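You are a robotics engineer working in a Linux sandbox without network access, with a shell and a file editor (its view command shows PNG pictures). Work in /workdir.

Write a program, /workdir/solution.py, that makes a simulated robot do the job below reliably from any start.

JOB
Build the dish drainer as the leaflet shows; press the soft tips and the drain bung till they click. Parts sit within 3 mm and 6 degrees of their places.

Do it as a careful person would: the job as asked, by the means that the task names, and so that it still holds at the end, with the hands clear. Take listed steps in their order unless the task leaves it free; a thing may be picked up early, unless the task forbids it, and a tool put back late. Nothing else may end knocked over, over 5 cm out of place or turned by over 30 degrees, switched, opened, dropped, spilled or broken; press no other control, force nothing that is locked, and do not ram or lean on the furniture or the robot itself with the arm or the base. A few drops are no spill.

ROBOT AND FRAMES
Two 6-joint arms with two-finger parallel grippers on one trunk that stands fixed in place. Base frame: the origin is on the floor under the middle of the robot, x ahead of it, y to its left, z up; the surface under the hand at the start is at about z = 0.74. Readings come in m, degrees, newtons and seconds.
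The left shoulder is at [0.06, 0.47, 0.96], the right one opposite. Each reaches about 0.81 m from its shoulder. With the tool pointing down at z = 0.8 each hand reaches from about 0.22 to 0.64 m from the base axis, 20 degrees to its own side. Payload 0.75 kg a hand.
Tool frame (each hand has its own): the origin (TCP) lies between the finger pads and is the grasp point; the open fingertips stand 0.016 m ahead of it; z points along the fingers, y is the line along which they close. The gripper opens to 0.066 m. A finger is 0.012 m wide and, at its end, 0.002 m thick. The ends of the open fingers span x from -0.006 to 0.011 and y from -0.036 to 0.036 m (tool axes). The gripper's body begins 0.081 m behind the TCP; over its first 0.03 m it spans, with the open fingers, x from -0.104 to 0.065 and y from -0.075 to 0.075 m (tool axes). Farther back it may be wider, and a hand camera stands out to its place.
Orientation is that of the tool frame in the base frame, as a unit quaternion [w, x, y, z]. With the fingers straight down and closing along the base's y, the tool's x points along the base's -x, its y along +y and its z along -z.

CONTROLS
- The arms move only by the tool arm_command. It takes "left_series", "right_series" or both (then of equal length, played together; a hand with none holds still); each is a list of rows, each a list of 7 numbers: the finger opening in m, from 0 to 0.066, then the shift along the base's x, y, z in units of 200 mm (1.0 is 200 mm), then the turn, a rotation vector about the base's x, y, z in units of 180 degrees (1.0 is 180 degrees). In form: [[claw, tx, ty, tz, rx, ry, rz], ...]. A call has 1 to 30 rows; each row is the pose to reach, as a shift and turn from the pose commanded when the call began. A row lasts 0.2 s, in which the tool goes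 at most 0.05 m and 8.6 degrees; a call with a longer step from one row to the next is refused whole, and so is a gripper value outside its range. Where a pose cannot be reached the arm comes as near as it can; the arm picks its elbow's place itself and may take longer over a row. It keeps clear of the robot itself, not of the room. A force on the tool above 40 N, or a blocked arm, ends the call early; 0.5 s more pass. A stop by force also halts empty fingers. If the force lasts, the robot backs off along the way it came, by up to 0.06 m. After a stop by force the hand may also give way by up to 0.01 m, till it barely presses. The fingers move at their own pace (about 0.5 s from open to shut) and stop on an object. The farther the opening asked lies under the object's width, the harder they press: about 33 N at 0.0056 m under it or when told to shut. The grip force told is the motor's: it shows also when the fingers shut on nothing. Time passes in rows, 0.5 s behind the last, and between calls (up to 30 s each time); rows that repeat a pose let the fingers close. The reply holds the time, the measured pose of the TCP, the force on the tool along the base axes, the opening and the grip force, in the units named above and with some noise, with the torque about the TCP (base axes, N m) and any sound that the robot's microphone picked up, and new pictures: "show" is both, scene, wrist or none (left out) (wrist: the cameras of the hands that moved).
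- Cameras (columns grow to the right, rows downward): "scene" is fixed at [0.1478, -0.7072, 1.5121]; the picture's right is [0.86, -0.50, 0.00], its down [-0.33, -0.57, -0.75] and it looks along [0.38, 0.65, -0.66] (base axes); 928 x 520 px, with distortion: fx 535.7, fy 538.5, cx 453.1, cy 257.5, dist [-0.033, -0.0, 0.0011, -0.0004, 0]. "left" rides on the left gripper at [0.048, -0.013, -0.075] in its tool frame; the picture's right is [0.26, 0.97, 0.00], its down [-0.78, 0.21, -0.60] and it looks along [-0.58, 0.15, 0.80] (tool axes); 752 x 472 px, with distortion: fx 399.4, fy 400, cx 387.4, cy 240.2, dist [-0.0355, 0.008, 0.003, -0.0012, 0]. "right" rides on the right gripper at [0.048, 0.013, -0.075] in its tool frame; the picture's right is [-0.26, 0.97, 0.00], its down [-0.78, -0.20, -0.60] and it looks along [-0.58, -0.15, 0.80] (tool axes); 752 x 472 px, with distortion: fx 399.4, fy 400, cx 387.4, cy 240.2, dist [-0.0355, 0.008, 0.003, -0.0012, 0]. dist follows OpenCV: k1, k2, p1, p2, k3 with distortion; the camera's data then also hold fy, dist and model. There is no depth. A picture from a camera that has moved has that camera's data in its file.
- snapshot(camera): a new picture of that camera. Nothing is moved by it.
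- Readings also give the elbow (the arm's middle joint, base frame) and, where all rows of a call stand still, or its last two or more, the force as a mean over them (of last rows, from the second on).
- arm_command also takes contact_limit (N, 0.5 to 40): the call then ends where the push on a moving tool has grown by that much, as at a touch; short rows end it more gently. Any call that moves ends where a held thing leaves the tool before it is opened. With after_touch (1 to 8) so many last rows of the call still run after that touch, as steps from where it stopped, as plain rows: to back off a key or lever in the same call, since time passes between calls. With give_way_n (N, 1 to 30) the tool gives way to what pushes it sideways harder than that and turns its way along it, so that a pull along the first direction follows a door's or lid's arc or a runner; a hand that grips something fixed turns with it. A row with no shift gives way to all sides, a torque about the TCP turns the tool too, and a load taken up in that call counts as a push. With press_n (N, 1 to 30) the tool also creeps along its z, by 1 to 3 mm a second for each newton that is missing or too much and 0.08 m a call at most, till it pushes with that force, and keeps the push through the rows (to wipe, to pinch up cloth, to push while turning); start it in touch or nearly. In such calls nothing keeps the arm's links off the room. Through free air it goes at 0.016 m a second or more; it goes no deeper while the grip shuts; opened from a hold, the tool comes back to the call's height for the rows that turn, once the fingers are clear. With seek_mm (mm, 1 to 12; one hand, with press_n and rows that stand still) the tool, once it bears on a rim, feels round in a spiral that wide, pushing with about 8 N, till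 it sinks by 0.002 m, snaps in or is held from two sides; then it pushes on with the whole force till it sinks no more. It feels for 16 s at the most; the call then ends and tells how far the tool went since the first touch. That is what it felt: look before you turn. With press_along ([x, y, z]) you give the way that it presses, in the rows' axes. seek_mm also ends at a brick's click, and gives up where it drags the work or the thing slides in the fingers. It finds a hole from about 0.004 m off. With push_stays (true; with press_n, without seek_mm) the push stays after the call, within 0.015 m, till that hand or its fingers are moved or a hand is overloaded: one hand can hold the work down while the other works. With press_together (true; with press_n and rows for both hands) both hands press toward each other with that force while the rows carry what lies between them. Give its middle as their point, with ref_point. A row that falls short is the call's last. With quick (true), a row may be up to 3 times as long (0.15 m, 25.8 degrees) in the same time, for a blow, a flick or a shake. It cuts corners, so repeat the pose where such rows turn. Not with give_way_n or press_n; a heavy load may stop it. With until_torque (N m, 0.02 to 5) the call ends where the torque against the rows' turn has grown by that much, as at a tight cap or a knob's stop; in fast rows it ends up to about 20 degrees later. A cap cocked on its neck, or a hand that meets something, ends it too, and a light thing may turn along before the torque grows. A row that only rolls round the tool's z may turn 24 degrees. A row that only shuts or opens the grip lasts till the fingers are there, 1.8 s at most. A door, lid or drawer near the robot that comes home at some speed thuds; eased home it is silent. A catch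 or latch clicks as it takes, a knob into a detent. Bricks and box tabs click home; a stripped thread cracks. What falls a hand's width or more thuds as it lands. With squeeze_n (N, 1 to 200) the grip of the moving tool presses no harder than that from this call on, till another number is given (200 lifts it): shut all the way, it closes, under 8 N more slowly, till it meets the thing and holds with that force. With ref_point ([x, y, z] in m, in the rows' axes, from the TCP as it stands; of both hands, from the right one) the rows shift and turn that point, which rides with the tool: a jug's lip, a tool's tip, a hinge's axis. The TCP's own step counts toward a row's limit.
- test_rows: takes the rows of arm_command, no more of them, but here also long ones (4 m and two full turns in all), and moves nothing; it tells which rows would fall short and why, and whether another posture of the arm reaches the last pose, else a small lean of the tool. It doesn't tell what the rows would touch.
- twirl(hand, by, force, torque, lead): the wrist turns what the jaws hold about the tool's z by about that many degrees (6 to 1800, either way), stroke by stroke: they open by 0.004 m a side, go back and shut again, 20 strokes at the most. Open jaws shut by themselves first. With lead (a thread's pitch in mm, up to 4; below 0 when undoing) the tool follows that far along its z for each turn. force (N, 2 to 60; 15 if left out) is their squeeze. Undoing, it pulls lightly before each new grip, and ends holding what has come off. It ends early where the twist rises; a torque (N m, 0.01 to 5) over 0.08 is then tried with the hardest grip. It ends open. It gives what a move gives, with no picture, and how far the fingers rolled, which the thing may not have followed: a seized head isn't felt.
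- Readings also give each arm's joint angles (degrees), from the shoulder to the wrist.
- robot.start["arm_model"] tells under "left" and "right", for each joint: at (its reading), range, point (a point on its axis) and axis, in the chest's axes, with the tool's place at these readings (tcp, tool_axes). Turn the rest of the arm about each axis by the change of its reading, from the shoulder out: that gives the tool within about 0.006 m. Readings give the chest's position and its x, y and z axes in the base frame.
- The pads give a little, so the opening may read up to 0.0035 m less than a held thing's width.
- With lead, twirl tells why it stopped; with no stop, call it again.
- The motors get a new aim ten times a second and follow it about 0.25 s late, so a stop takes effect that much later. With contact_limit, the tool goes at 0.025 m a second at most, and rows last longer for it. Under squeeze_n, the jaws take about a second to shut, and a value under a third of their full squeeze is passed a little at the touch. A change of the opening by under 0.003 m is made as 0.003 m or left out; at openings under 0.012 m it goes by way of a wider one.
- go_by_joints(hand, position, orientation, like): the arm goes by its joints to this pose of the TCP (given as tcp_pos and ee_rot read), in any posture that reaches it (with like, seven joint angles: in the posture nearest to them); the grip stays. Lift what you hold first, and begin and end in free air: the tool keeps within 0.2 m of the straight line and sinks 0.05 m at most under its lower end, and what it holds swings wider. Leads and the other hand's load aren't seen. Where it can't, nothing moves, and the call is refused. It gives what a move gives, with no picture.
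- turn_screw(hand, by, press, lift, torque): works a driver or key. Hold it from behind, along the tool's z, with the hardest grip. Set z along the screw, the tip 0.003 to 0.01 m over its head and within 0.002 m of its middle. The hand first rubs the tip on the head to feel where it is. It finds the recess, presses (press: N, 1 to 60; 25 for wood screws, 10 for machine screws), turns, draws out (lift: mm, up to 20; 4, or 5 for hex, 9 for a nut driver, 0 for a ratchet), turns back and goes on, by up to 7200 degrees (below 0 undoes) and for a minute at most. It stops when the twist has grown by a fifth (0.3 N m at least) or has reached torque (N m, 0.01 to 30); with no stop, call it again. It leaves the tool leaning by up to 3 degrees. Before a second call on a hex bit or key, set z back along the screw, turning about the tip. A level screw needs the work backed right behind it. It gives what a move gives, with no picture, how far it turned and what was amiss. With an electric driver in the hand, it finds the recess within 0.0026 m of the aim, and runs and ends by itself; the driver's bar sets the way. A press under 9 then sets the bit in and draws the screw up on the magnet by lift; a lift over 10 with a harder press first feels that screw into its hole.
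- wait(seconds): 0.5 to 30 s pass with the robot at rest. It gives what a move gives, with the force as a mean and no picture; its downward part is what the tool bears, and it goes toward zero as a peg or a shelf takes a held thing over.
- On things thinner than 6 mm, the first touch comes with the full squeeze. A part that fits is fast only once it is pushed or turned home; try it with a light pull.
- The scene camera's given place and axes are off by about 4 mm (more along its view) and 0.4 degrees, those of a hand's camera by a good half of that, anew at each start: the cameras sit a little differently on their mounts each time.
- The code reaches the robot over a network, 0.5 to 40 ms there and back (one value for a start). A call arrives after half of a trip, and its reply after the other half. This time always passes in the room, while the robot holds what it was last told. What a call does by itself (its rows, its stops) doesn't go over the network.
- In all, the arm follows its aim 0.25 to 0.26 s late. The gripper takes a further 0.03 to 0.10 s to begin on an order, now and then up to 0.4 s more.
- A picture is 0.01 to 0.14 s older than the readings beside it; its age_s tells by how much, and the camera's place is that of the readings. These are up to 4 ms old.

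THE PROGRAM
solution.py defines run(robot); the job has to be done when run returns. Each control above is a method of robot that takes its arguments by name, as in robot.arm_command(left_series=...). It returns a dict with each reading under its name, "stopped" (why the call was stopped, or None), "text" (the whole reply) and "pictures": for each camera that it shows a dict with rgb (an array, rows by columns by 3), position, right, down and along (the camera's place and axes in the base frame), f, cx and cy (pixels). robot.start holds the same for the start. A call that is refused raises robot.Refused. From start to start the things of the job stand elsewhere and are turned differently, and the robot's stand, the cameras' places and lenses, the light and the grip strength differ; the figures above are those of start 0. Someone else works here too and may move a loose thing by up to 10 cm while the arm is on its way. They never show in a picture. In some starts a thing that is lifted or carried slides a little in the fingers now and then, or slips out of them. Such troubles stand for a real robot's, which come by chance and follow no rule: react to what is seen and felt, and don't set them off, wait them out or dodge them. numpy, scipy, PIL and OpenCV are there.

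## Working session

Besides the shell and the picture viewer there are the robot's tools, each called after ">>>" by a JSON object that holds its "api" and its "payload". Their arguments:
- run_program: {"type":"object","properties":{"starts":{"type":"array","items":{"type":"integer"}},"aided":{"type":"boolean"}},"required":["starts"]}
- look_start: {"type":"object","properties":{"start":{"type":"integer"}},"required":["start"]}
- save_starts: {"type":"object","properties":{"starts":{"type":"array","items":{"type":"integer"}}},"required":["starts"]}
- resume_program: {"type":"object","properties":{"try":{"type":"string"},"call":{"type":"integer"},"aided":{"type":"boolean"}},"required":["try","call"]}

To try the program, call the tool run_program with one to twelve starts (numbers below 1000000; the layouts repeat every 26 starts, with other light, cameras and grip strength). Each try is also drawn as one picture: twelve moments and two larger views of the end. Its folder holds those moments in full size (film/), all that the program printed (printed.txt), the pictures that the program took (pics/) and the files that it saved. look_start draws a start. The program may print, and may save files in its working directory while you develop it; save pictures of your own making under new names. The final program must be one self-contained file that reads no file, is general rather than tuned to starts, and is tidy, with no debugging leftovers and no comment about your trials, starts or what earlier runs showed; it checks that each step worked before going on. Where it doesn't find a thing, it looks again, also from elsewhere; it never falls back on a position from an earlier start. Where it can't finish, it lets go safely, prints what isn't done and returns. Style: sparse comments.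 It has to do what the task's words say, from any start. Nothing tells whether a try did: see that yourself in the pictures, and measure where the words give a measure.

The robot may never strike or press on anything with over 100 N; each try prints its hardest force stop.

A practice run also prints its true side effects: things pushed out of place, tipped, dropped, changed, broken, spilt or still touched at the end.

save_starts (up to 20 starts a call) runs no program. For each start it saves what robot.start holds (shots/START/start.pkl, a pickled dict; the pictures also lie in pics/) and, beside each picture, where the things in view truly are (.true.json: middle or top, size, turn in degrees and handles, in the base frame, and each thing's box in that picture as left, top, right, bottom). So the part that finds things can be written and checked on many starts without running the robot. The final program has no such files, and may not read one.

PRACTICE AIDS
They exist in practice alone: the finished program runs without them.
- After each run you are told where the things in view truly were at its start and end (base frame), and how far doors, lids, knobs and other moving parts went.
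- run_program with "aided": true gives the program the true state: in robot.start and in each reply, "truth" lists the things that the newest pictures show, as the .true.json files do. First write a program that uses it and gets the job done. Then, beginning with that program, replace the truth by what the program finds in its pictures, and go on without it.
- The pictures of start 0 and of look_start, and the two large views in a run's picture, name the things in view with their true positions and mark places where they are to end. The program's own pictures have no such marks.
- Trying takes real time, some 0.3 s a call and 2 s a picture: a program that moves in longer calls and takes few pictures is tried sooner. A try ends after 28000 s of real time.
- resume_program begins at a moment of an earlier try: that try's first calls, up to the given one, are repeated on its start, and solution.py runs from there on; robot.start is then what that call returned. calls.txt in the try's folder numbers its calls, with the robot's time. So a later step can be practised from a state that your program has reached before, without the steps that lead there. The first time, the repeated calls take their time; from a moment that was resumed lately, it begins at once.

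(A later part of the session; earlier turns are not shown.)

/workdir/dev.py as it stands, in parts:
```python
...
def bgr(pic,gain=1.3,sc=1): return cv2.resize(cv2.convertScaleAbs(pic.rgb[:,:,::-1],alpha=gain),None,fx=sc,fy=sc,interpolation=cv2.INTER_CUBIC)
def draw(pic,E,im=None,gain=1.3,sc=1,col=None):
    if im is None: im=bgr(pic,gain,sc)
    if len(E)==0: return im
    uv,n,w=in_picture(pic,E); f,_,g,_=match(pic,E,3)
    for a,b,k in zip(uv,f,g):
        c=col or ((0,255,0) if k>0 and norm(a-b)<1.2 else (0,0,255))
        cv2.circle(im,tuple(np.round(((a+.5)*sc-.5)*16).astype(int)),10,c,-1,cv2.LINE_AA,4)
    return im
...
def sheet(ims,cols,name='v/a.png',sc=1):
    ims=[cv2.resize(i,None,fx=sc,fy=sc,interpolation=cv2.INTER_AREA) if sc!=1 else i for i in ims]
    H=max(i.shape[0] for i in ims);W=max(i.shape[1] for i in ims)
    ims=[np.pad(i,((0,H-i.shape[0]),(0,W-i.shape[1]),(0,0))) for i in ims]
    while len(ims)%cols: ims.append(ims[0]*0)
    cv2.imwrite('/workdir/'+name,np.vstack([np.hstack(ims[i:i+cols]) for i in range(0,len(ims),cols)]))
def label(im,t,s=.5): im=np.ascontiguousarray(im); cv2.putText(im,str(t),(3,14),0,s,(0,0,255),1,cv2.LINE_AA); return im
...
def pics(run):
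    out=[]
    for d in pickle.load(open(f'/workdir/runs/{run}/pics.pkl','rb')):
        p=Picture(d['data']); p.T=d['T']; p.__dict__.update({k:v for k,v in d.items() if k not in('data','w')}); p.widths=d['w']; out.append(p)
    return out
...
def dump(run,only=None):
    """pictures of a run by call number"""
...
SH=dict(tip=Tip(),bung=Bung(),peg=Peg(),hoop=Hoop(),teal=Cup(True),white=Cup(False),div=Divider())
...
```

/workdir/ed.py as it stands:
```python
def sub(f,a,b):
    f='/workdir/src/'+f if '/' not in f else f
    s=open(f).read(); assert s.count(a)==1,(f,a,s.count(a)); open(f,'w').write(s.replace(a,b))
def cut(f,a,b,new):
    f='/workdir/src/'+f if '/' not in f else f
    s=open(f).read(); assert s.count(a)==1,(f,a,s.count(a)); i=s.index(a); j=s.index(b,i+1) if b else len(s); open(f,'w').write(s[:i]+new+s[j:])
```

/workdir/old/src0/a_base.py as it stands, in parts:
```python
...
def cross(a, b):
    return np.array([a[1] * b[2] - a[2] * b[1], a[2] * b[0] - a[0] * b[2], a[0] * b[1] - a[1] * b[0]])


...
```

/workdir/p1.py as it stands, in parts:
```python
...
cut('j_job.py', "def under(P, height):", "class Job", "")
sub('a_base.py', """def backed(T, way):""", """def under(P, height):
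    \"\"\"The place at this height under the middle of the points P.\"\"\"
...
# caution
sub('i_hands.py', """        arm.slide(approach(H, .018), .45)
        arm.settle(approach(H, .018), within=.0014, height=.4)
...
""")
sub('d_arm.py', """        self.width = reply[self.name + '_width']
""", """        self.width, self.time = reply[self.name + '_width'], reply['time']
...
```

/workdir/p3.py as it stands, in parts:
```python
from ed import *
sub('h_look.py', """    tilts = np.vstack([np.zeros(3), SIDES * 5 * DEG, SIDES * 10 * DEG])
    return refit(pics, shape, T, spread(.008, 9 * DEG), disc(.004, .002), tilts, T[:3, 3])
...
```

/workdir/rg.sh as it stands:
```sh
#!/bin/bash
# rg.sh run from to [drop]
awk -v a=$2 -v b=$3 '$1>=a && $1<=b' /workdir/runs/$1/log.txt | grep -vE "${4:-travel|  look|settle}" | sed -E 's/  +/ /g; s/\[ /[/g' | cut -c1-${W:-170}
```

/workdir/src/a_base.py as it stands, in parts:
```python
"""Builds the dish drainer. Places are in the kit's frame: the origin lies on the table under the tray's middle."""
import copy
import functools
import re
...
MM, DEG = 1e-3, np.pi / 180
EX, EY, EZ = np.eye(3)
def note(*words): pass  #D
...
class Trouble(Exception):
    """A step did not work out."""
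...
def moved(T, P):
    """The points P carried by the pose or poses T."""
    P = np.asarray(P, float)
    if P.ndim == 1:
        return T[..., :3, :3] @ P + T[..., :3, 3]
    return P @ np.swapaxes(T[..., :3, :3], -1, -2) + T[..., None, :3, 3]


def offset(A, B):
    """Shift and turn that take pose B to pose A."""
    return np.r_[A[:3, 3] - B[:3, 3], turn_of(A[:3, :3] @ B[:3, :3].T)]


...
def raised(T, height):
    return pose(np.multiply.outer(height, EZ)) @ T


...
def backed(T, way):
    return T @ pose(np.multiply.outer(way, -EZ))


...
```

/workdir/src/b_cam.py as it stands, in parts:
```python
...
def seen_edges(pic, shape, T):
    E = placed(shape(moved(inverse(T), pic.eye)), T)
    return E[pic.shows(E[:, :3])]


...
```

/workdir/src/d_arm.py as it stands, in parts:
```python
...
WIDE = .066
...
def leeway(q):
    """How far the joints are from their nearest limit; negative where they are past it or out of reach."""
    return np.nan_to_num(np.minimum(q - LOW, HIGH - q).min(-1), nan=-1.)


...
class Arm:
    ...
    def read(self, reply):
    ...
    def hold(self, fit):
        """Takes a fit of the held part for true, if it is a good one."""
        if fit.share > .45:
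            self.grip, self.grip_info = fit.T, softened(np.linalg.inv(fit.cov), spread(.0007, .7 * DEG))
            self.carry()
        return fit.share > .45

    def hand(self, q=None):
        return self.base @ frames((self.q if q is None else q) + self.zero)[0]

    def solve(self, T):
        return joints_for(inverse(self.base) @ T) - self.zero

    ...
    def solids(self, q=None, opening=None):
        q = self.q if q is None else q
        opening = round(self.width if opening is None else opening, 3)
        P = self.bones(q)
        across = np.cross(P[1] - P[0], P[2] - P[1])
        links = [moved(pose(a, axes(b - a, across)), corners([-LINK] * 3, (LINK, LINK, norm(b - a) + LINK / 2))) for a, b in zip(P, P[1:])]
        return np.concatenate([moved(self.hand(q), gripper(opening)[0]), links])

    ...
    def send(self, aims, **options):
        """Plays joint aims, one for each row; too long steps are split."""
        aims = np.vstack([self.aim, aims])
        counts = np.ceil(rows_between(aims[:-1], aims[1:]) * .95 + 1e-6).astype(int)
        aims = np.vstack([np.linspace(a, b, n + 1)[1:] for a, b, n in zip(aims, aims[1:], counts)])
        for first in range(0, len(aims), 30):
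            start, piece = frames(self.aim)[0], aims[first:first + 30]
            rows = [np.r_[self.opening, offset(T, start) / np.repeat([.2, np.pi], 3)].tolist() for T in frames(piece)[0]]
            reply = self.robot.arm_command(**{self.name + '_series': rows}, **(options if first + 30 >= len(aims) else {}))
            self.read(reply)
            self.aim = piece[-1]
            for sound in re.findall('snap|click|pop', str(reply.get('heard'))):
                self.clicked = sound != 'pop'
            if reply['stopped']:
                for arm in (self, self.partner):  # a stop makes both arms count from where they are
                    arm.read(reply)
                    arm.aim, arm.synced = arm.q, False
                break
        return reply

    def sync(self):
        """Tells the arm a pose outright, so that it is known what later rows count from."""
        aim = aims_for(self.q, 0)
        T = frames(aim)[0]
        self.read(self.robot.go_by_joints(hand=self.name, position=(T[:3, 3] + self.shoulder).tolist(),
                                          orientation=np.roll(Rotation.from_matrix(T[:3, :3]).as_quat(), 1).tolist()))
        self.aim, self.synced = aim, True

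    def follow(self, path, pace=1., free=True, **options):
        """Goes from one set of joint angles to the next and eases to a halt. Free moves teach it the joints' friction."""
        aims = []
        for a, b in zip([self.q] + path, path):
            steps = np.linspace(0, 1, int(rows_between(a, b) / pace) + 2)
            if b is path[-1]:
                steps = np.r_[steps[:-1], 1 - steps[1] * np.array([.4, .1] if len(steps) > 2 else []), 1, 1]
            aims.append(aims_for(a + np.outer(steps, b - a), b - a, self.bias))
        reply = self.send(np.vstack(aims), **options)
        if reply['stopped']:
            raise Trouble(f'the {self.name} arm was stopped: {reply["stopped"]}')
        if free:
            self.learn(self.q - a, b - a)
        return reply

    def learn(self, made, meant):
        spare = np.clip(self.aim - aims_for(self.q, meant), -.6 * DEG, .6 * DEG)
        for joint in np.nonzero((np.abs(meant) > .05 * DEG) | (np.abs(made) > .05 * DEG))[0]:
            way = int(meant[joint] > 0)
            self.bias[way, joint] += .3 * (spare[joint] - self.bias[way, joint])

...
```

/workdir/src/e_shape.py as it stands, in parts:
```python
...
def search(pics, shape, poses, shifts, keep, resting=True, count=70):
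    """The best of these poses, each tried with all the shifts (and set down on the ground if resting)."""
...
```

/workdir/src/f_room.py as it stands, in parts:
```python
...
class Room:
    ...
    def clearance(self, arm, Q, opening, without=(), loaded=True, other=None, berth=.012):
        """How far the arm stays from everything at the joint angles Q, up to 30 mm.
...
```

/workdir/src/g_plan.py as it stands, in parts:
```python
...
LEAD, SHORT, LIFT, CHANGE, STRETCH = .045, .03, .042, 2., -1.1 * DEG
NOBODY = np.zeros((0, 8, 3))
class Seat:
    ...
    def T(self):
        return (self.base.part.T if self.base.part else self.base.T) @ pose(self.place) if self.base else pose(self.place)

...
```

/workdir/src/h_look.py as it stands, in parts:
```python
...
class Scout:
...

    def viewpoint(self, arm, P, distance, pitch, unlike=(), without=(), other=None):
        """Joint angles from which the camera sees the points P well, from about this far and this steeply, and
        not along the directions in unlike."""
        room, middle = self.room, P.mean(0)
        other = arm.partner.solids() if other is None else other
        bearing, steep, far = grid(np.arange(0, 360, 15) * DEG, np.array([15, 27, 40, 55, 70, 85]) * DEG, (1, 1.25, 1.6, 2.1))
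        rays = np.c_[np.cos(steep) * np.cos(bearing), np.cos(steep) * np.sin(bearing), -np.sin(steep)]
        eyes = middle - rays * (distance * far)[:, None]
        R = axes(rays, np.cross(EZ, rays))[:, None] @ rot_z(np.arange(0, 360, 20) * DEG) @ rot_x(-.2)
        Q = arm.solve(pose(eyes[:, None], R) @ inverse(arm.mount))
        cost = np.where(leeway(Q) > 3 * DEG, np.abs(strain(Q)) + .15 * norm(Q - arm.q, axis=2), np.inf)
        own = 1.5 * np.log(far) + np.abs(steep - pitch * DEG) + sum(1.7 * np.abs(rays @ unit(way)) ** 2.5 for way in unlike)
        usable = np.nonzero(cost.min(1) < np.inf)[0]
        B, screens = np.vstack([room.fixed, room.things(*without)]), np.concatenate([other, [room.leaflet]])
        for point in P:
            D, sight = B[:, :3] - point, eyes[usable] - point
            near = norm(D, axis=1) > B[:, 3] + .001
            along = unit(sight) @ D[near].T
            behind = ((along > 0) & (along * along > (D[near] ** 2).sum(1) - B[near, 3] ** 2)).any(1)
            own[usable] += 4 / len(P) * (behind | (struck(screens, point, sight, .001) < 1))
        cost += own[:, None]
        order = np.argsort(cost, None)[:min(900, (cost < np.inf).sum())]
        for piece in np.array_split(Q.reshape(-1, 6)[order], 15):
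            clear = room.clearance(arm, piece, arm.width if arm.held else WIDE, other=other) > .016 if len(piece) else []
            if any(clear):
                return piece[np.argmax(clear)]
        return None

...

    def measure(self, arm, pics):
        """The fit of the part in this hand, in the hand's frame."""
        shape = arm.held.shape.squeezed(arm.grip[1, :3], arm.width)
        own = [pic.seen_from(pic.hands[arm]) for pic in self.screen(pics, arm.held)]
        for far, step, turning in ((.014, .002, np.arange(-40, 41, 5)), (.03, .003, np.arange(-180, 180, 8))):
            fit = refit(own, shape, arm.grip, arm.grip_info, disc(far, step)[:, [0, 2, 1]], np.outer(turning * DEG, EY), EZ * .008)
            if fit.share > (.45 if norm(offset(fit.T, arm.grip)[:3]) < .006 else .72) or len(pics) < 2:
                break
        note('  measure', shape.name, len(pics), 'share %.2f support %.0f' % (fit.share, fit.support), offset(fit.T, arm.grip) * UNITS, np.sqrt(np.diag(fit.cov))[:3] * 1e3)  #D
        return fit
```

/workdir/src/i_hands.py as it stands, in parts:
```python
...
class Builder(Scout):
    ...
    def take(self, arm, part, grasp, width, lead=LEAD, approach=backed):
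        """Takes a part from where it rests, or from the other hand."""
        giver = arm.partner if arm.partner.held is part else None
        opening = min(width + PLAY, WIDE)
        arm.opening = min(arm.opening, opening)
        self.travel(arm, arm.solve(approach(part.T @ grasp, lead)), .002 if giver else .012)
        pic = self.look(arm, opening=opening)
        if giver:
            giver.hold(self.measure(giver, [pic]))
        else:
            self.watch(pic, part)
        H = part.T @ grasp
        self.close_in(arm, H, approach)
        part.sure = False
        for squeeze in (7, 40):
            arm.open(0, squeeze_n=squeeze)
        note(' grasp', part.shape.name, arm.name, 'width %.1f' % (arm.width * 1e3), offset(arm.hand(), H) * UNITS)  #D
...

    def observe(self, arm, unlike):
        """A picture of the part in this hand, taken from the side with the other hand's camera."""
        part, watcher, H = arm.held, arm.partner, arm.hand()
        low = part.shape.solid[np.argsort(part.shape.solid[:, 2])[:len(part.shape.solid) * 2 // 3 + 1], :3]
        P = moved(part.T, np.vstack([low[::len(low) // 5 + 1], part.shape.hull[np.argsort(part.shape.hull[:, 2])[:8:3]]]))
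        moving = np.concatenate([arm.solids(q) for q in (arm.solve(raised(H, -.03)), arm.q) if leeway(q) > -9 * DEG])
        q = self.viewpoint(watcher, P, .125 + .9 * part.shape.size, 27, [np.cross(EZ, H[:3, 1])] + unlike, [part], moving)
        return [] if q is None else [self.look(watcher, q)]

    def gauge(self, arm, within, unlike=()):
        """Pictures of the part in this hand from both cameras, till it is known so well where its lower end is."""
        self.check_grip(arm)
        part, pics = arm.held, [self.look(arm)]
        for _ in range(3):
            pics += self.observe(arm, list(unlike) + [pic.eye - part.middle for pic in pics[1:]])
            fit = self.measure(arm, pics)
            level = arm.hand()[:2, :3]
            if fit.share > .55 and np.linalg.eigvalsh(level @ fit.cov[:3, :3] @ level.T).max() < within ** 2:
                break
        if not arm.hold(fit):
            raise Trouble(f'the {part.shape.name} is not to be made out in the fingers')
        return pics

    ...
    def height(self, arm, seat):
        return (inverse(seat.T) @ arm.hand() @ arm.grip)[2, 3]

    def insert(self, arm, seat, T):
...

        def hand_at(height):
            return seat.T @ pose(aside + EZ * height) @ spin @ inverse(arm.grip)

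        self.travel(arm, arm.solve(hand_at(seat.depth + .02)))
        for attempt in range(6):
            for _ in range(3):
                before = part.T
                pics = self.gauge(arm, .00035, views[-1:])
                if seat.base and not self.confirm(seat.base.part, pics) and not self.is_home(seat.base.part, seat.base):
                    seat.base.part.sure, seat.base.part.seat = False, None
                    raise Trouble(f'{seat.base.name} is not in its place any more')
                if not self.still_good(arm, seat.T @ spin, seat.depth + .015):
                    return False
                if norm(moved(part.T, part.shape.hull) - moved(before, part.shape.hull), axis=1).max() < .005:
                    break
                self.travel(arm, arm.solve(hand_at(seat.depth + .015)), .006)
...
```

View /workdir/v/a.png

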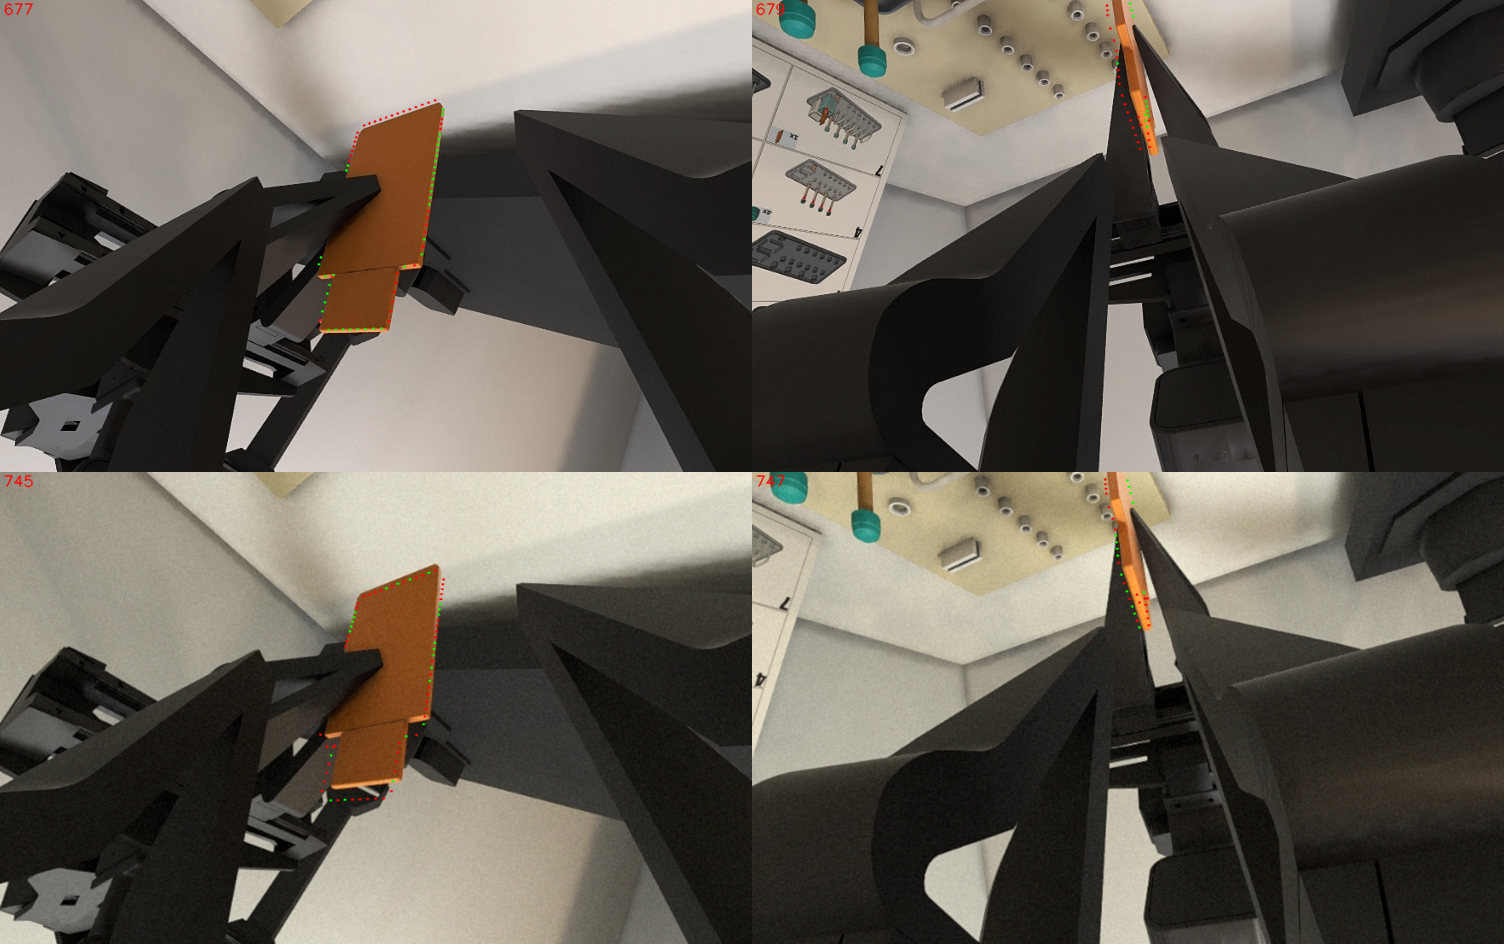

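```bash
cd /workdir; cp -r src old/src_run027; cat > t.py <<'E'
from ed import *
sub('d_arm.py','''            if reply['stopped']:
                for arm in (self, self.partner):  # a stop makes both arms count from where they are
                    arm.read(reply)
                    arm.aim, arm.synced = arm.q, False
                break
        return reply
''','''            if reply['stopped'] or 'out of reach' in reply['text']:
                for arm in (self, self.partner) if reply['stopped'] else (self,):  # later rows count from where the arm is
                    arm.read(reply)
                    arm.aim, arm.synced = arm.q, False
                return dict(reply, stopped=reply['stopped'] or 'a pose is out of reach')
        return reply
''')
sub('d_arm.py','''        self.read(self.robot.go_by_joints(hand=self.name, position=(T[:3, 3] + self.shoulder).tolist(),
                                          orientation=np.roll(Rotation.from_matrix(T[:3, :3]).as_quat(), 1).tolist()))
        self.aim, self.synced = aim, True
''','''        with contextlib.suppress(self.robot.Refused):
            self.read(self.robot.go_by_joints(hand=self.name, position=(T[:3, 3] + self.shoulder).tolist(),
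                                              orientation=np.roll(Rotation.from_matrix(T[:3, :3]).as_quat(), 1).tolist()))
            self.aim, self.synced = aim, True
''')
sub('a_base.py','import copy\n','import contextlib\nimport copy\n')
sub('d_arm.py','''            raise Trouble(f'the {self.name} arm was stopped: {reply["stopped"]}')
        if free:
            self.learn(self.q - a, b - a)
''','''            raise Trouble(f'the {self.name} arm was stopped: {reply["stopped"]}')
        note('   arrived', norm(offset(self.hand(), self.hand(b))[:3]) * 1e3, norm(offset(self.hand(), self.hand(b))[3:]) / DEG)  #D
        if norm(offset(self.hand(), self.hand(b))[:3]) > .02:
            self.aim, self.synced = self.q, False
            raise Trouble(f'the {self.name} arm did not arrive')
        if free:
            self.learn(self.q - a, b - a)
''')
sub('h_look.py','''    def measure(self, arm, pics):
        """The fit of the part in this hand, in the hand's frame."""
''','''    def measure(self, arm, pics, slid=True):
        """The fit of the part in this hand, in the hand's frame. If it may have slid, it is searched for between the pads."""
''')
sub('h_look.py','''np.outer(turning * DEG, EY), EZ * .008)
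''','''np.outer(turning * DEG, EY), EZ * .008,
                        .72 if slid else 0)
''')
sub('i_hands.py','giver.hold(self.measure(giver, [pic]))','giver.hold(self.measure(giver, [pic], False))')
sub('h_look.py','''    def viewpoint(self, arm, P, distance, pitch, unlike=(), without=(), other=None):
        """Joint angles from which the camera sees the points P well, from about this far and this steeply, and
        not along the directions in unlike."""
''','''    def viewpoint(self, arm, P, distance, pitch, unlike=(), without=(), other=None, reserved=NOBODY):
        """Joint angles from which the camera sees the points P well, from about this far and this steeply, and
        not along the directions in unlike. The reserved solids are room that the other arm is going to need."""
''')
sub('h_look.py','''        for piece in np.array_split(Q.reshape(-1, 6)[order], 15):
            clear = room.clearance(arm, piece, arm.width if arm.held else WIDE, other=other) > .016 if len(piece) else []
''','''        taken = np.concatenate([reserved, other])
        for piece in np.array_split(Q.reshape(-1, 6)[order], 15):
            clear = room.clearance(arm, piece, arm.width if arm.held else WIDE, other=taken) > .016 if len(piece) else []
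''')
cut('i_hands.py','    def observe(self, arm, unlike):','        return [] if q is None','''    def observe(self, arm, unlike, drop):
        """A picture of the part in this hand, taken from the side with the other hand's camera, which leaves
        room for this hand to go down by drop and draw back from there."""
        part, watcher, H = arm.held, arm.partner, arm.hand()
        low = part.shape.solid[np.argsort(part.shape.solid[:, 2])[:len(part.shape.solid) * 2 // 3 + 1], :3]
        P = moved(part.T, np.vstack([low[::len(low) // 5 + 1], part.shape.hull[np.argsort(part.shape.hull[:, 2])[:8:3]]]))
        near, later = (np.concatenate([NOBODY] + [arm.solids(q) for q in arm.solve(poses) if leeway(q) > -9 * DEG])
                       for poses in (raised(H, np.array([-.03, 0])), backed(raised(H, -drop), np.array([0, SHORT]))))
        q = self.viewpoint(watcher, P, .125 + .9 * part.shape.size, 27, [np.cross(EZ, H[:3, 1])] + unlike, [part], near, later)
''')
sub('i_hands.py','def gauge(self, arm, within, unlike=()):','def gauge(self, arm, within, unlike=(), drop=0.):')
sub('i_hands.py','[pic.eye - part.middle for pic in pics[1:]])','[pic.eye - part.middle for pic in pics[1:]], drop)')
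sub('i_hands.py','self.gauge(arm, .00035, views[-1:])','self.gauge(arm, .00035, views[-1:], self.height(arm, seat))')
E
python t.py; grep -n "def observe" -A14 src/i_hands.py
```

```text
78:    def observe(self, arm, unlike, drop):
79-        """A picture of the part in this hand, taken from the side with the other hand's camera, which leaves
80-        room for this hand to go down by drop and draw back from there."""
81-        part, watcher, H = arm.held, arm.partner, arm.hand()
82-        low = part.shape.solid[np.argsort(part.shape.solid[:, 2])[:len(part.shape.solid) * 2 // 3 + 1], :3]
83-        P = moved(part.T, np.vstack([low[::len(low) // 5 + 1], part.shape.hull[np.argsort(part.shape.hull[:, 2])[:8:3]]]))
84-        near, later = (np.concatenate([NOBODY] + [arm.solids(q) for q in arm.solve(poses) if leeway(q) > -9 * DEG])
85-                       for poses in (raised(H, np.array([-.03, 0])), backed(raised(H, -drop), np.array([0, SHORT]))))
86-        q = self.viewpoint(watcher, P, .125 + .9 * part.shape.size, 27, [np.cross(EZ, H[:3, 1])] + unlike, [part], near, later)
87-        return [] if q is None else [self.look(watcher, q)]
88-
89-    def gauge(self, arm, within, unlike=(), drop=0.):
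90-        """Pictures of the part in this hand from both cameras, till it is known so well where its lower end is."""
91-        self.check_grip(arm)
92-        part, pics = arm.held, [self.look(arm)]
```

```bash
cd /workdir; grep -n "^class Fit" -A62 src/b_cam.py; grep -h "measure" runs/02[37]_start*/log.txt | python3 -c "
import sys,re
for l in sys.stdin:
    v=[float(x) for x in re.search(r'\[(.*?)\]',l).group(1).split()]
    if max(map(abs,v[:3]))>5 or max(map(abs,v[3:]))>9: print(l.rstrip()[:140])
" | wc -l;  grep "measure" runs/02[37]_start*/log.txt | python3 -c "
import sys,re
for l in sys.stdin:
    v=[float(x) for x in re.search(r'\[(.*?)\]',l).group(1).split()]
    s=float(re.search(r'support (\S+)',l).group(1))
    if (max(map(abs,v[:3]))>5 or max(map(abs,v[3:]))>9) and s<40 and 'divider 1' not in l: print(re.sub(' +',' ',l.rstrip().replace('runs/','').replace('/log.txt',''))[:140])
"
```

```text
189:class Fit:
190-    """Pose T of a shape, fitted to the edges in some pictures. The guess counts with the information prior."""
191-
192-    def __init__(self, pics, shape, guess, prior, reaches=(8, 5, 3, 2), start=None, floor=.012):
193-        T = guess if start is None else start
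194-        self.info, self.share, self.support, self.missed = np.zeros((6, 6)), 0., 0., 0.
195-        for reach in reaches:
196-            sets = [(pic, seen_edges(pic, shape, T)) for pic in pics]
197-            found = [(pic, moved(inverse(T), E[:, :3])) + match(pic, E, reach, floor) for pic, E in sets if len(E)]
198-            if not found:
199-                break
200-            for _ in range(3):
201-                H, g, hit, total = np.zeros((6, 6)), np.zeros(6), 0., 1e-9
202-                for pic, local, uv, n, w, full in found:
203-                    P = moved(T, local)
204-                    at = pic.project(P + np.eye(4, 3, -1)[:, None] * 1e-5)
205-                    r = ((uv - at[0]) * n).sum(1)
206-                    S = ((at[1:] - at[0]) * n).sum(2).T * 1e5
207-                    J = np.c_[S, np.cross(P - T[:3, 3], S)]
208-                    k = w / (1 + (r / (.25 * reach)) ** 2)
209-                    H += J.T @ (J * k[:, None])
210-                    g += J.T @ (k * r)
211-                    hit += (w * (np.abs(r) < 1.2)).sum()
212-                    total += full.sum()
213-                T = nudged(T, np.linalg.solve(H + prior, g - prior @ offset(T, guess)))
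214-            self.info, self.support, self.share, self.missed = H, hit, hit / total, total - hit
215-        self.T, self.cov = T, np.linalg.inv(self.info + prior)
216-
217-    @property
218-    def merit(self):
219-        return (2 * self.share - 1) * (self.support + self.missed)
220-
221-
222-def fit_camera(pic, E, prior, reaches, start=None, floor=.012):
223-    """Fits the camera's pose to edges whose places are known; the picture is left as it was."""
224-    T = pic.T
225-    own = placed(E, inverse(T))
226-    fit = Fit([pic], lambda eye: own, T, prior, reaches, None if start is None else T @ inverse(start) @ T, floor)
227-    fit.T = T @ inverse(fit.T) @ T
228-    return fit
229-
230-
231-def slopes(pic, kind, blur=1.6):
232-    """Gradient of a layer, with strong and weak edges made much alike."""
233-    if ('slope', kind, blur) not in pic.layers:
234-        soft = cv2.GaussianBlur(pic.layer(kind), (0, 0), blur)
235-        gx, gy = cv2.Sobel(soft, -1, 1, 0, scale=1 / 8), cv2.Sobel(soft, -1, 0, 1, scale=1 / 8)
236-        if kind == ANY:
237-            second = np.less(*np.dsplit(gx * gx + gy * gy, 2))[..., 0]
238-            gx, gy = np.where(second, gx[..., 1], gx[..., 0]), np.where(second, gy[..., 1], gy[..., 0])
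239-        size = np.sqrt((.032 / blur) ** 2 + gx * gx + gy * gy)
240-        pic.layers['slope', kind, blur] = np.dstack([gx / size, gy / size])
241-    return pic.layers['slope', kind, blur]
242-
243-
244-def thinned(w, count):
245-    """About so many indices, drawn evenly by the weights w."""
246-    return np.nonzero(np.diff(np.floor(np.cumsum(np.r_[0, w]) * min(1., count / (w.sum() + 1e-9)))))[0]
247-
248-
249-def search_picture(pic, E, span, rolls=(0.,), keep=1, step=3):
250-    """Best shifts (pixels) and rolls about the picture's middle for laying the edge set on the picture."""
251-    uv, n, w = in_picture(pic, E)
12
023_start209:343 668| measure tip 2 share 0.55 support 19 [ 2.99 0.86 1.45 -0.32 -17.51 1.02] [0.43 0.22 0.51]
023_start211:703 1255| measure divider 2 share 0.71 support 23 [ 7.31 0.91 -2.93 -0.69 4.5 0.84] [1.25 1.23 0.56]
023_start212:710 1251| measure divider 2 share 0.69 support 18 [-7.21 -1.37 3.23 0.24 -4.45 -0.68] [1.43 1.51 0.47]
023_start215:302 578| measure tip 1 share 1.00 support 13 [-6.91 -0.18 -2.8 0.72 1.68 -0.91] [0.57 0.42 1.31]
023_start215:706 1295| measure divider 2 share 0.70 support 19 [-6.4 -1.42 2.73 0.26 -4.06 -0.7 ] [1.49 1.25 0.56]
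023_start216:704 1209| measure divider 2 share 0.76 support 22 [-6.43 -1.77 2.9 0.46 -3.97 -0.7 ] [1.25 1.18 0.46]Traceback (most recent call last):
  File "<string>", line 4, in <module>
    v=[float(x) for x in re.search(r'\[(.*?)\]',l).group(1).split()]
                         ^^^^^^^^^^^^^^^^^^^^^^^^^^^^^^^
AttributeError: 'NoneType' object has no attribute 'group'
Traceback (most recent call last):
  File "<string>", line 4, in <module>
    v=[float(x) for x in re.search(r'\[(.*?)\]',l).group(1).split()]
                         ^^^^^^^^^^^^^^^^^^^^^^^^^^^^^^^
AttributeError: 'NoneType' object has no attribute 'group'
```

```bash
cd /workdir; grep "|   measure" runs/02[37]_start*/log.txt | python3 -c "
import sys,re
for l in sys.stdin:
    v=[float(x) for x in re.search(r'\[(.*?)\]',l).group(1).split()]
    s=float(re.search(r'support (\S+)',l).group(1))
    if (max(map(abs,v[:3]))>5 or max(map(abs,v[3:]))>9) and 'divider 1' not in l: print(re.sub(' +',' ',l.rstrip().replace('runs/','').replace('/log.txt',''))[:120])
"; W=160 ./rg.sh 023_start215 690 720 'settle|travel|look'
```

```text
023_start208:724 1327| measure divider 2 share 0.90 support 104 [10.49 0.81 4.41 -1.14 6.55 -2.4 ] [0.16 0.27 0.17]
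023_start209:320 616| measure tip 1 share 0.96 support 47 [ 5.57 -0.07 0.02 -0.4 1.25 -0.6 ] [0.21 0.11 0.55]
023_start209:343 668| measure tip 2 share 0.55 support 19 [ 2.99 0.86 1.45 -0.32 -17.51 1.02] [0.43 0.22 0.51]
023_start209:711 1290| measure divider 2 share 0.84 support 102 [-13.1 1.22 9.01 -0.79 -9.87 -1.44] [0.18 0.22 0.23]
023_start211:703 1255| measure divider 2 share 0.71 support 23 [ 7.31 0.91 -2.93 -0.69 4.5 0.84] [1.25 1.23 0.56]
023_start212:710 1251| measure divider 2 share 0.69 support 18 [-7.21 -1.37 3.23 0.24 -4.45 -0.68] [1.43 1.51 0.47]
023_start213:247 469| measure tip 3 share 0.82 support 44 [ 2.45 0. 2.41 0.59 -11.88 -0.47] [0.23 0.22 0.28]
023_start215:302 578| measure tip 1 share 1.00 support 13 [-6.91 -0.18 -2.8 0.72 1.68 -0.91] [0.57 0.42 1.31]
023_start215:706 1295| measure divider 2 share 0.70 support 19 [-6.4 -1.42 2.73 0.26 -4.06 -0.7 ] [1.49 1.25 0.56]
023_start216:704 1209| measure divider 2 share 0.76 support 22 [-6.43 -1.77 2.9 0.46 -3.97 -0.7 ] [1.25 1.18 0.46]
027_start224:251 499| measure tip 2 share 0.80 support 28 [ 5.68 0. 1. 0.37 -2.72 -0.62] [0.12 0.22 0.28]
027_start224:374 726| measure tip 1 share 0.92 support 44 [ 8.06 0.32 -2.21 -0.29 -4.72 0.2 ] [0.24 0.11 0.59]
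027_start225:694 1218| measure divider 2 share 0.91 support 92 [ -6.77 0.67 -5.15 -0.19 -13.81 -0.1 ] [0.16 0.16 0.17]
027_start226:277 560| measure tip 1 share 0.77 support 19 [ 0.06 0.38 7.37 -0.37 15.11 0.13] [0.32 0.24 0.68]
027_start226:442 868| measure tip 2 share 0.71 support 39 [ 9.87 -0.27 -0.45 1.07 1.66 -2.67] [0.19 0.15 0.2 ]
027_start227:760 1314| measure divider 2 share 0.78 support 86 [ -9.83 0.79 -3.78 -0.5 -10. -0.26] [0.2 0.2 0.18]
027_start228:231 478| measure peg 2 share 0.93 support 14 [ 2.81 1.33 14.98 -0.94 -17.86 1.58] [2. 0.7 3.41]
027_start228:235 483| measure peg 2 share 0.84 support 12 [-10.28 -0.09 -1.22 -0.31 -7.65 -0.07] [1.98 0.67 2.67]
027_start228:609 1153| measure hoop 2 share 0.59 support 68 [-5.44 0.72 5.95 -0.1 -3.42 -0.31] [0.3 0.7 0.23]
027_start228:610 1157| measure hoop 3 share 0.52 support 112 [-5.52 0.3 6.28 0.18 -3.59 -0.19] [0.23 0.49 0.18]
027_start228:689 1366| measure hoop 1 share 0.63 support 66 [-12.01 0.35 -0.72 1.01 -4.58 0.03] [0.47 0.17 0.42]
027_start228:719 1431| measure hoop 2 share 0.65 support 53 [ -43.24 -0.3 36.31 0.52 -139.77 -0.06] [0.24 0.26 0.59]
027_start228:732 1453| measure hoop 2 share 0.49 support 65 [ 45.17 0.07 -30.98 1.07 131.22 1.73] [0.12 0.2 0.26]
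027_start228:733 1458| measure hoop 3 share 0.50 support 111 [ 45.03 0.22 -30.81 0.95 131.11 2.01] [0.1 0.14 0.19]
027_start228:734 1460| measure hoop 4 share 0.50 support 155 [ 45.03 0.26 -30.84 0.88 131.37 2. ] [0.09 0.13 0.17]
027_start228:739 1478| measure hoop 4 share 0.52 support 188 [ 5.82 -0.24 -4.79 0.35 2.48 -0.63] [0.09 0.15 0.13]
027_start228:746 1495| measure hoop 1 share 0.42 support 15 [11.63 0.01 -4.43 0.21 -4.96 -0.15] [0.63 0.71 0.52]
027_start228:998 2039| measure hoop 3 share 0.83 support 183 [-1.83 -6.23 0.52 3.97 -0.61 -0.87] [0.17 0.36 0.13]
027_start228:999 2044| measure hoop 4 share 0.84 support 274 [-1.88 -6.61 0.55 4.19 -0.51 -0.79] [0.15 0.24 0.1 ]
027_start229:656 1201| measure teal cup 1 share 1.00 support 25 [ 4.12 -0.12 5.9 -0.01 5.35 -0.03] [0.95 0.79 0.59]
027_start229:759 1412| measure divider 2 share 0.87 support 110 [-7.09 1.39 7.19 -1.34 -5.83 -1.45] [0.15 0.18 0.17]
027_start229:779 1435| measure divider 2 share 0.80 support 24 [-6.28 -0.76 1.84 0. -3.68 -0.43] [1.29 1.26 0.37]
027_start230:364 719| measure tip 1 share 0.92 support 11 [-6.91 -0.42 -1.29 -0.05 -6.17 0.04] [0.42 0.49 0.91]
027_start230:692 1283| measure divider 2 share 0.81 support 97 [-10.37 0.69 11.36 -0.45 -4.72 -0.36] [0.19 0.19 0.2 ]
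692 1280| sink step 3.0 force 1.4 height 81.9 [-1.29 -0.93] 0.0027
693 1281| sink step 3.0 force 1.4 height 78.3 [-1.04 -0.05] 0.0027
694 1282| sink step 4.0 force 1.4 height 73.8 [-0.3 -0.44] 0.0027
695 1283| sink step 5.3 force 1.4 height 67.7 [-0.16 0.04] 0.0027
696 1284| sink step 7.1 force 1.4 height 59.9 [-0.47 -0.42] 0.0027
697 1286| sink step 9.5 force 1.4 height 50.6 [0.02 0.23] 0.0027
698 1287| sink step 12.3 force 1.5 height 38.0 [0.49 0.06] 0.0027
699 1288| sink step 14.4 force 1.4 height 23.7 [0.46 -0.89] 0.0027
700 1290| sink step 10.1 force 1.5 height 13.6 [-0.5 0.35] 0.0027
701 1291| sink step 7.1 force 1.5 height 6.3 [-0.92 0.54] 0.0027
702 1292| sink step 4.9 force 1.4 height 1.2 [-0.87 0.27] 0.0027
703 1293| sink step 3.4 force 1.4 height 1.0 [0.85 1.2 ] 0.0027
706 1295| measure divider 2 share 0.70 support 19 [-6.4 -1.42 2.73 0.26 -4.06 -0.7 ] [1.49 1.25 0.56]
706 1295| bottomed True [1.53 -0.48 0.52]
712 1302| check the divider share 0.63 support 32 [-0.09 0.13 -0.14 0.24 0.49 -0.02] [1.18 0.94 0.22]
720 1333| check the drain bung share 0.82 support 39 [-0.88 0.83 1.58 0.32 -0.75 -0. ] [0.73 0.56 1.07]
720 1333| check peg 2 share 0.68 support 59 [-0.03 0.55 -2.47 0.88 -0.4 -0. ] [0.33 0.79 0.54]
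720 1333| check peg 3 share 0.69 support 74 [-0.44 -1. -1.79 -1.11 0.31 0. ] [0.38 0.6 0.36]
720 1333| check peg 1 share 0.75 support 76 [-0.25 0.01 -0.54 0.44 -0.01 -0. ] [0.3 0.44 0.38]
720 1333| check peg 4 share 0.70 support 74 [-1.1 0.6 0.73 0.46 0.58 -0. ] [0.69 0.41 0.34]
720 1333| check the tip on peg 2 share 0.97 support 29 [0.05 0.25 1.84 -0.16 -0.01 -0. ] [0.39 0.91 0.59]
720 1333| check the tip on peg 3 share 0.93 support 62 [-0.18 -0.65 0.82 0.17 0.42 -0. ] [0.27 0.33 0.19]
720 1333| check the tip on peg 1 share 0.98 support 23 [0.02 0.37 0.15 -0.04 -0.66 -0. ] [0.32 0.47 0.29]
720 1333| check the tip on peg 4 share 1.00 support 51 [-0.11 0.31 -0.4 0.21 -0.59 -0. ] [0.5 0.31 0.23]
720 1333| check hoop 6 share 0.88 support 268 [0.06 -0.02 -0.12 0.04 -0.31 0.27] [0.24 0.15 0.11]
720 1333| check hoop 5 share 0.90 support 241 [0.02 -0.41 -0.09 -0.08 -0.07 0.06] [0.21 0.13 0.11]
720 1333| check hoop 4 share 0.95 support 242 [0.4 0.23 -0.03 0.09 -0.22 0.02] [0.24 0.16 0.1 ]
720 1333| check hoop 3 share 0.94 support 259 [0.14 0.19 -0.06 2.14 0.12 0.01] [0.21 0.19 0.1 ]
720 1333| check hoop 2 share 0.93 support 210 [0.34 0.19 -0.17 0.02 -0.14 -0.29] [0.18 0.22 0.08]
720 1333| check hoop 1 share 0.94 support 182 [-0.06 0.07 -0.15 -0.18 -0.07 0.28] [0.19 0.29 0.09]
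720 1333| check the white cup share 0.92 support 157 [0.31 0.49 0.07 0.41 0.11 -0.42] [0.49 0.37 0.17]
720 1333| check the teal cup share 0.77 support 222 [1.52 0.54 -1.88 1.2 0.56 0.27] [0.31 0.26 0.26]
720 1333| check the divider share 0.62 support 63 [-0.21 -0.71 0.37 -0.06 -0.26 0.39] [1.09 0.65 0.3 ]
```

```bash
cd /workdir; W=130 ./rg.sh 027_start228 596 800 'settle|travel|  look|sink' | head -90
```

```text
598 1129| inspect hoop [-9.98 214.12 63.76] [-0. -0.16 0.99] share 0.90 rival 0.31 1
598 1129| PICK hoop left 1.2 [-27.83 39.89 70.97 -4.13 66.28 -25.72] [-0. -0.26 -0.97] [3. 2.07 96.33]
600 1135| confirm hoop share 0.93 support 53 [-0.04 0.15 -0.22 0.02 -0.18 0.05]
604 1142| grasp hoop left width 4.5 [-1.15 -0.02 -1. -0.12 0.08 0.08]
606 1146| NEXT seat 0.4
609 1153| measure hoop 2 share 0.59 support 68 [-5.44 0.72 5.95 -0.1 -3.42 -0.31] [0.3 0.7 0.23]
610 1157| measure hoop 3 share 0.52 support 112 [-5.52 0.3 6.28 0.18 -3.59 -0.19] [0.23 0.49 0.18]
612 1167| measure hoop 4 share 0.58 support 190 [0.25 -0.52 4.63 0.38 0.49 0.16] [0.18 0.2 0.09]
618 1189| measure hoop 2 share 0.70 support 89 [-1.14 -0.05 0.84 -0.01 0.07 0.17] [0.22 0.39 0.15]
619 1194| measure hoop 3 share 0.62 support 136 [-0.8 -0.62 1.04 0.41 0.27 -0.04] [0.17 0.34 0.13]
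620 1200| measure hoop 4 share 0.60 support 178 [-0.68 -0.96 1.17 0.68 0.25 -0.33] [0.16 0.27 0.11]
623 1207| measure hoop 2 share 0.74 support 92 [1.09 0.07 0.21 -0.01 -0.48 0.08] [0.21 0.44 0.14]
625 1215| measure hoop 3 share 0.61 support 144 [0.99 0.13 0.23 -0.09 -0.32 0.29] [0.17 0.26 0.11]
638 1229| measure hoop 2 share 0.73 support 82 [-0.79 -4.61 0.85 3.27 0.4 -1.04] [0.28 0.4 0.13]
638 1229| bottomed True [0.77 -2.89 -0.7 ]
644 1236| check hoop 2 share 0.30 support 48 [-0.75 0.39 1.1 0.46 0.52 0.5 ] [0.43 0.36 0.25]
648 1251| check hoop 2 share 0.19 support 39 [-0.64 -0.44 -0.62 -0.05 2.3 -1.28] [0.4 0.53 0.33]
648 1251| TROUBLE the hoop is not home
650 1253| ===== hoop 2
652 1264| inspect hoop [-13.13 96.7 23.74] [-0.01 -1. 0. ] share 0.38 rival 0.29 1
655 1276| spot hoop examine [-13.13 96.7 12. ] 2 (array([-14.95, 123.23, 19. ]), array([-0. , 1. , -0.04]), '0.59 102')
655 1276| spot hoop examine [-63.13 96.7 12. ] 1 (array([-32.28, 125.82, 22.07]), array([-0.12, 0.99, -0.01]), '0.48 29')
655 1276| spot hoop examine [-13.13 46.7 12. ] 2 (array([-14.93, 76.22, 20.53]), array([-0. , -1. , -0.01]), '0.48 61')
655 1276| spot hoop examine [-13.13 146.7 12. ] 0 None
655 1276| spot hoop examine [36.87 96.7 12. ] 2 (array([65.77, 119.71, 20.46]), array([0.03, 1. , -0.05]), '0.45 61')
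655 1276| spot hoop examine [-63.13 46.7 12. ] 1 (array([-48.99, 59.69, 23.21]), array([-1. , -0.05, 0.02]), '0.32 17')
655 1276| spot hoop examine [-63.13 146.7 12. ] 0 None
655 1276| spot hoop examine [36.87 46.7 12. ] 1 (array([58.78, 69.82, 21.77]), array([0.01, -1. , 0.01]), '0.70 27')
655 1276| spot hoop examine [36.87 146.7 12. ] 0 None
655 1276| spot hoop examine [-113.13 96.7 12. ] 2 (array([-68.83, 113.65, 21.91]), array([-1. , 0. , -0.09]), '0.36 68')
655 1276| spot hoop examine [-13.13 -3.3 12. ] 1 (array([-14.94, 34.15, 21.97]), array([-0.03, -1. , 0.01]), '0.38 25')
655 1276| spot hoop examine [-13.13 196.7 12. ] 2 (array([-2.03, 196.28, 16.39]), array([-0.02, -1. , 0.02]), '0.40 69')
655 1276| spot hoop examine [86.87 96.7 12. ] 2 (array([62.66, 119.93, 20.92]), array([0.04, 1. , -0.05]), '0.47 66')
655 1276| spot hoop examine_propped [-13.13 96.7 12. ] 2 (array([-21.68, 120.74, 37.86]), array([-0. , 1. , -0.01]), '0.98 216')
655 1276| found hoop (array([-21.68, 120.74, 37.86]), array([-0. , 1. , -0.01]))
657 1293| inspect hoop [-21.67 121.07 38.15] [-0. 1. -0.] share 0.96 rival 0.44 1
657 1293| FETCH hoop left 5.6 [-39.14 43.72 75.84 -8.71 53.39 -124.31] [-0.98 -0.01 -0.19] [45.13 15.19 40.87] 0.006
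659 1298| confirm hoop share 1.00 support 48 [-0.01 0.64 -0.03 0.03 0.46 -0.04]
664 1306| grasp hoop left width 4.5 [0.46 -1.28 -0.72 -0.04 -0.17 0.3 ]
669 1318| lay hoop left [-0.32 0.59 0.95 0.21 0.22 0.06]
676 1334| inspect hoop [-235.56 160.73 3.36] [0.72 -0.7 -0.03] share 0.79 rival 0.38 1
676 1334| PICK hoop left 8.7 [-57.06 45.49 84.69 -3.82 76.17 -10.76] [-0.91 0. -0.42] [-45. 14.14 54.9 ]
678 1340| confirm hoop share 0.63 support 51 [-1.75 -0.03 -0.46 -1.46 -0.63 0.64]
682 1347| grasp hoop left width 4.5 [-1.44 1.27 -2.2 0.1 0.17 -0.11]
684 1350| NEXT pass 5.6
687 1361| measure hoop 2 share 0.65 support 85 [-1.67 0.38 0.27 -0.82 0.54 0.35] [0.39 0.12 0.22]
689 1366| measure hoop 1 share 0.63 support 66 [-12.01 0.35 -0.72 1.01 -4.58 0.03] [0.47 0.17 0.42]
693 1373| grasp hoop right width 4.5 [0.81 0.56 0.85 0.29 0.13 -0.17]
696 1378| NEXT pass 3.2
700 1389| measure hoop 2 share 0.47 support 78 [4.52 0.3 3.07 0.58 -5.63 -0.49] [0.1 0.16 0.15]
701 1390| measure hoop 3 share 0.46 support 129 [4.4 0.25 3.09 0.5 -5.64 -0.31] [0.08 0.15 0.12]
702 1393| measure hoop 4 share 0.43 support 160 [2.05 -1.36 -3.45 -1.91 -4.52 -0.57] [0.1 0.14 0.1 ]
702 1393| TROUBLE the hoop is not to be made out in the fingers
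706 1399| ===== hoop 2
706 1399| NEXT pass 3.2
710 1410| measure hoop 2 share 0.54 support 81 [4.31 -0.05 3.17 0.13 -5.35 -0.89] [0.12 0.17 0.19]
711 1412| measure hoop 3 share 0.45 support 113 [4.74 -0.53 3.43 -0.2 -5.58 -0.86] [0.1 0.17 0.15]
712 1416| measure hoop 4 share 0.44 support 159 [2.65 -1.27 -3.15 -1.69 -4.92 -0.64] [0.11 0.13 0.1 ]
712 1416| TROUBLE the hoop is not to be made out in the fingers
715 1420| ===== hoop 2
715 1420| NEXT pass 3.2
719 1431| measure hoop 2 share 0.65 support 53 [-43.24 -0.3 36.31 0.52 -139.77 -0.06] [0.24 0.26 0.59]
719 1431| NEXT inf
719 1431| TROUBLE there is no place for the hoop
722 1434| ===== hoop 2
722 1434| NEXT inf
722 1434| TROUBLE there is no place for the hoop
725 1438| ===== hoop 2
725 1438| NEXT inf
725 1438| TROUBLE there is no place for the hoop
728 1441| ===== hoop 1
728 1441| NEXT pass 6.9
732 1453| measure hoop 2 share 0.49 support 65 [45.17 0.07 -30.98 1.07 131.22 1.73] [0.12 0.2 0.26]
733 1458| measure hoop 3 share 0.50 support 111 [45.03 0.22 -30.81 0.95 131.11 2.01] [0.1 0.14 0.19]
734 1460| measure hoop 4 share 0.50 support 155 [45.03 0.26 -30.84 0.88 131.37 2. ] [0.09 0.13 0.17]
734 1460| NEXT pass 3.1
737 1467| measure hoop 2 share 0.54 support 88 [-0.77 -0.22 0.84 -0.04 2.71 -0.47] [0.2 0.18 0.23]
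738 1472| measure hoop 3 share 0.42 support 103 [0.99 -0.12 0.11 -0.13 -0.69 -0.72] [0.16 0.17 0.16]
739 1478| measure hoop 4 share 0.52 support 188 [5.82 -0.24 -4.79 0.35 2.48 -0.63] [0.09 0.15 0.13]
739 1478| NEXT pass 3.1
742 1484| measure hoop 2 share 0.54 support 88 [-0.32 0.22 0.43 0.79 -0.34 0.31] [0.16 0.15 0.21]
743 1489| measure hoop 3 share 0.54 support 135 [-0.39 0.11 0.55 0.65 -0.26 0.38] [0.11 0.13 0.15]
744 1491| measure hoop 4 share 0.54 support 174 [-0.35 0.05 0.6 0.42 -0.14 0.31] [0.1 0.12 0.12]
746 1495| measure hoop 1 share 0.42 support 15 [11.63 0.01 -4.43 0.21 -4.96 -0.15] [0.63 0.71 0.52]
750 1502| grasp hoop left width 4.5 [1.88 -0.55 -0.16 -0.17 0.06 0.3 ]
753 1507| NEXT seat 0.3
757 1516| measure hoop 2 share 0.65 support 82 [-0.32 -0.04 0.95 0.14 0.64 0.05] [0.27 0.54 0.14]
758 1519| measure hoop 3 share 0.62 support 146 [-0.05 -3.11 0.9 2.16 -0.25 -0.07] [0.22 0.45 0.11]
761 1537| measure hoop 4 share 0.54 support 179 [-0.26 -0.49 0.94 0.38 0.05 0.28] [0.16 0.17 0.1 ]
773 1550| measure hoop 2 share 0.60 support 69 [1.45 -1.18 0.2 0.75 1.11 0.08] [0.34 0.19 0.18]
```

```bash
cd /workdir; cat > t.py <<'E'
from dev import *
ims=[]
D=dump('027_start228')
for n in (600,609,612,625,638,644,700,702,719):
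    p=D[n]
    im=bgr(p)
    for nm,T in p.parts:
        if nm=='hoop' and T is not None: im=draw(p,seen_edges(p,SH['hoop'].edges,T),im)
    ims.append(label(im,n))
sheet(ims,3,sc=.85)
E
python t.py
```

```text
(no output)
```

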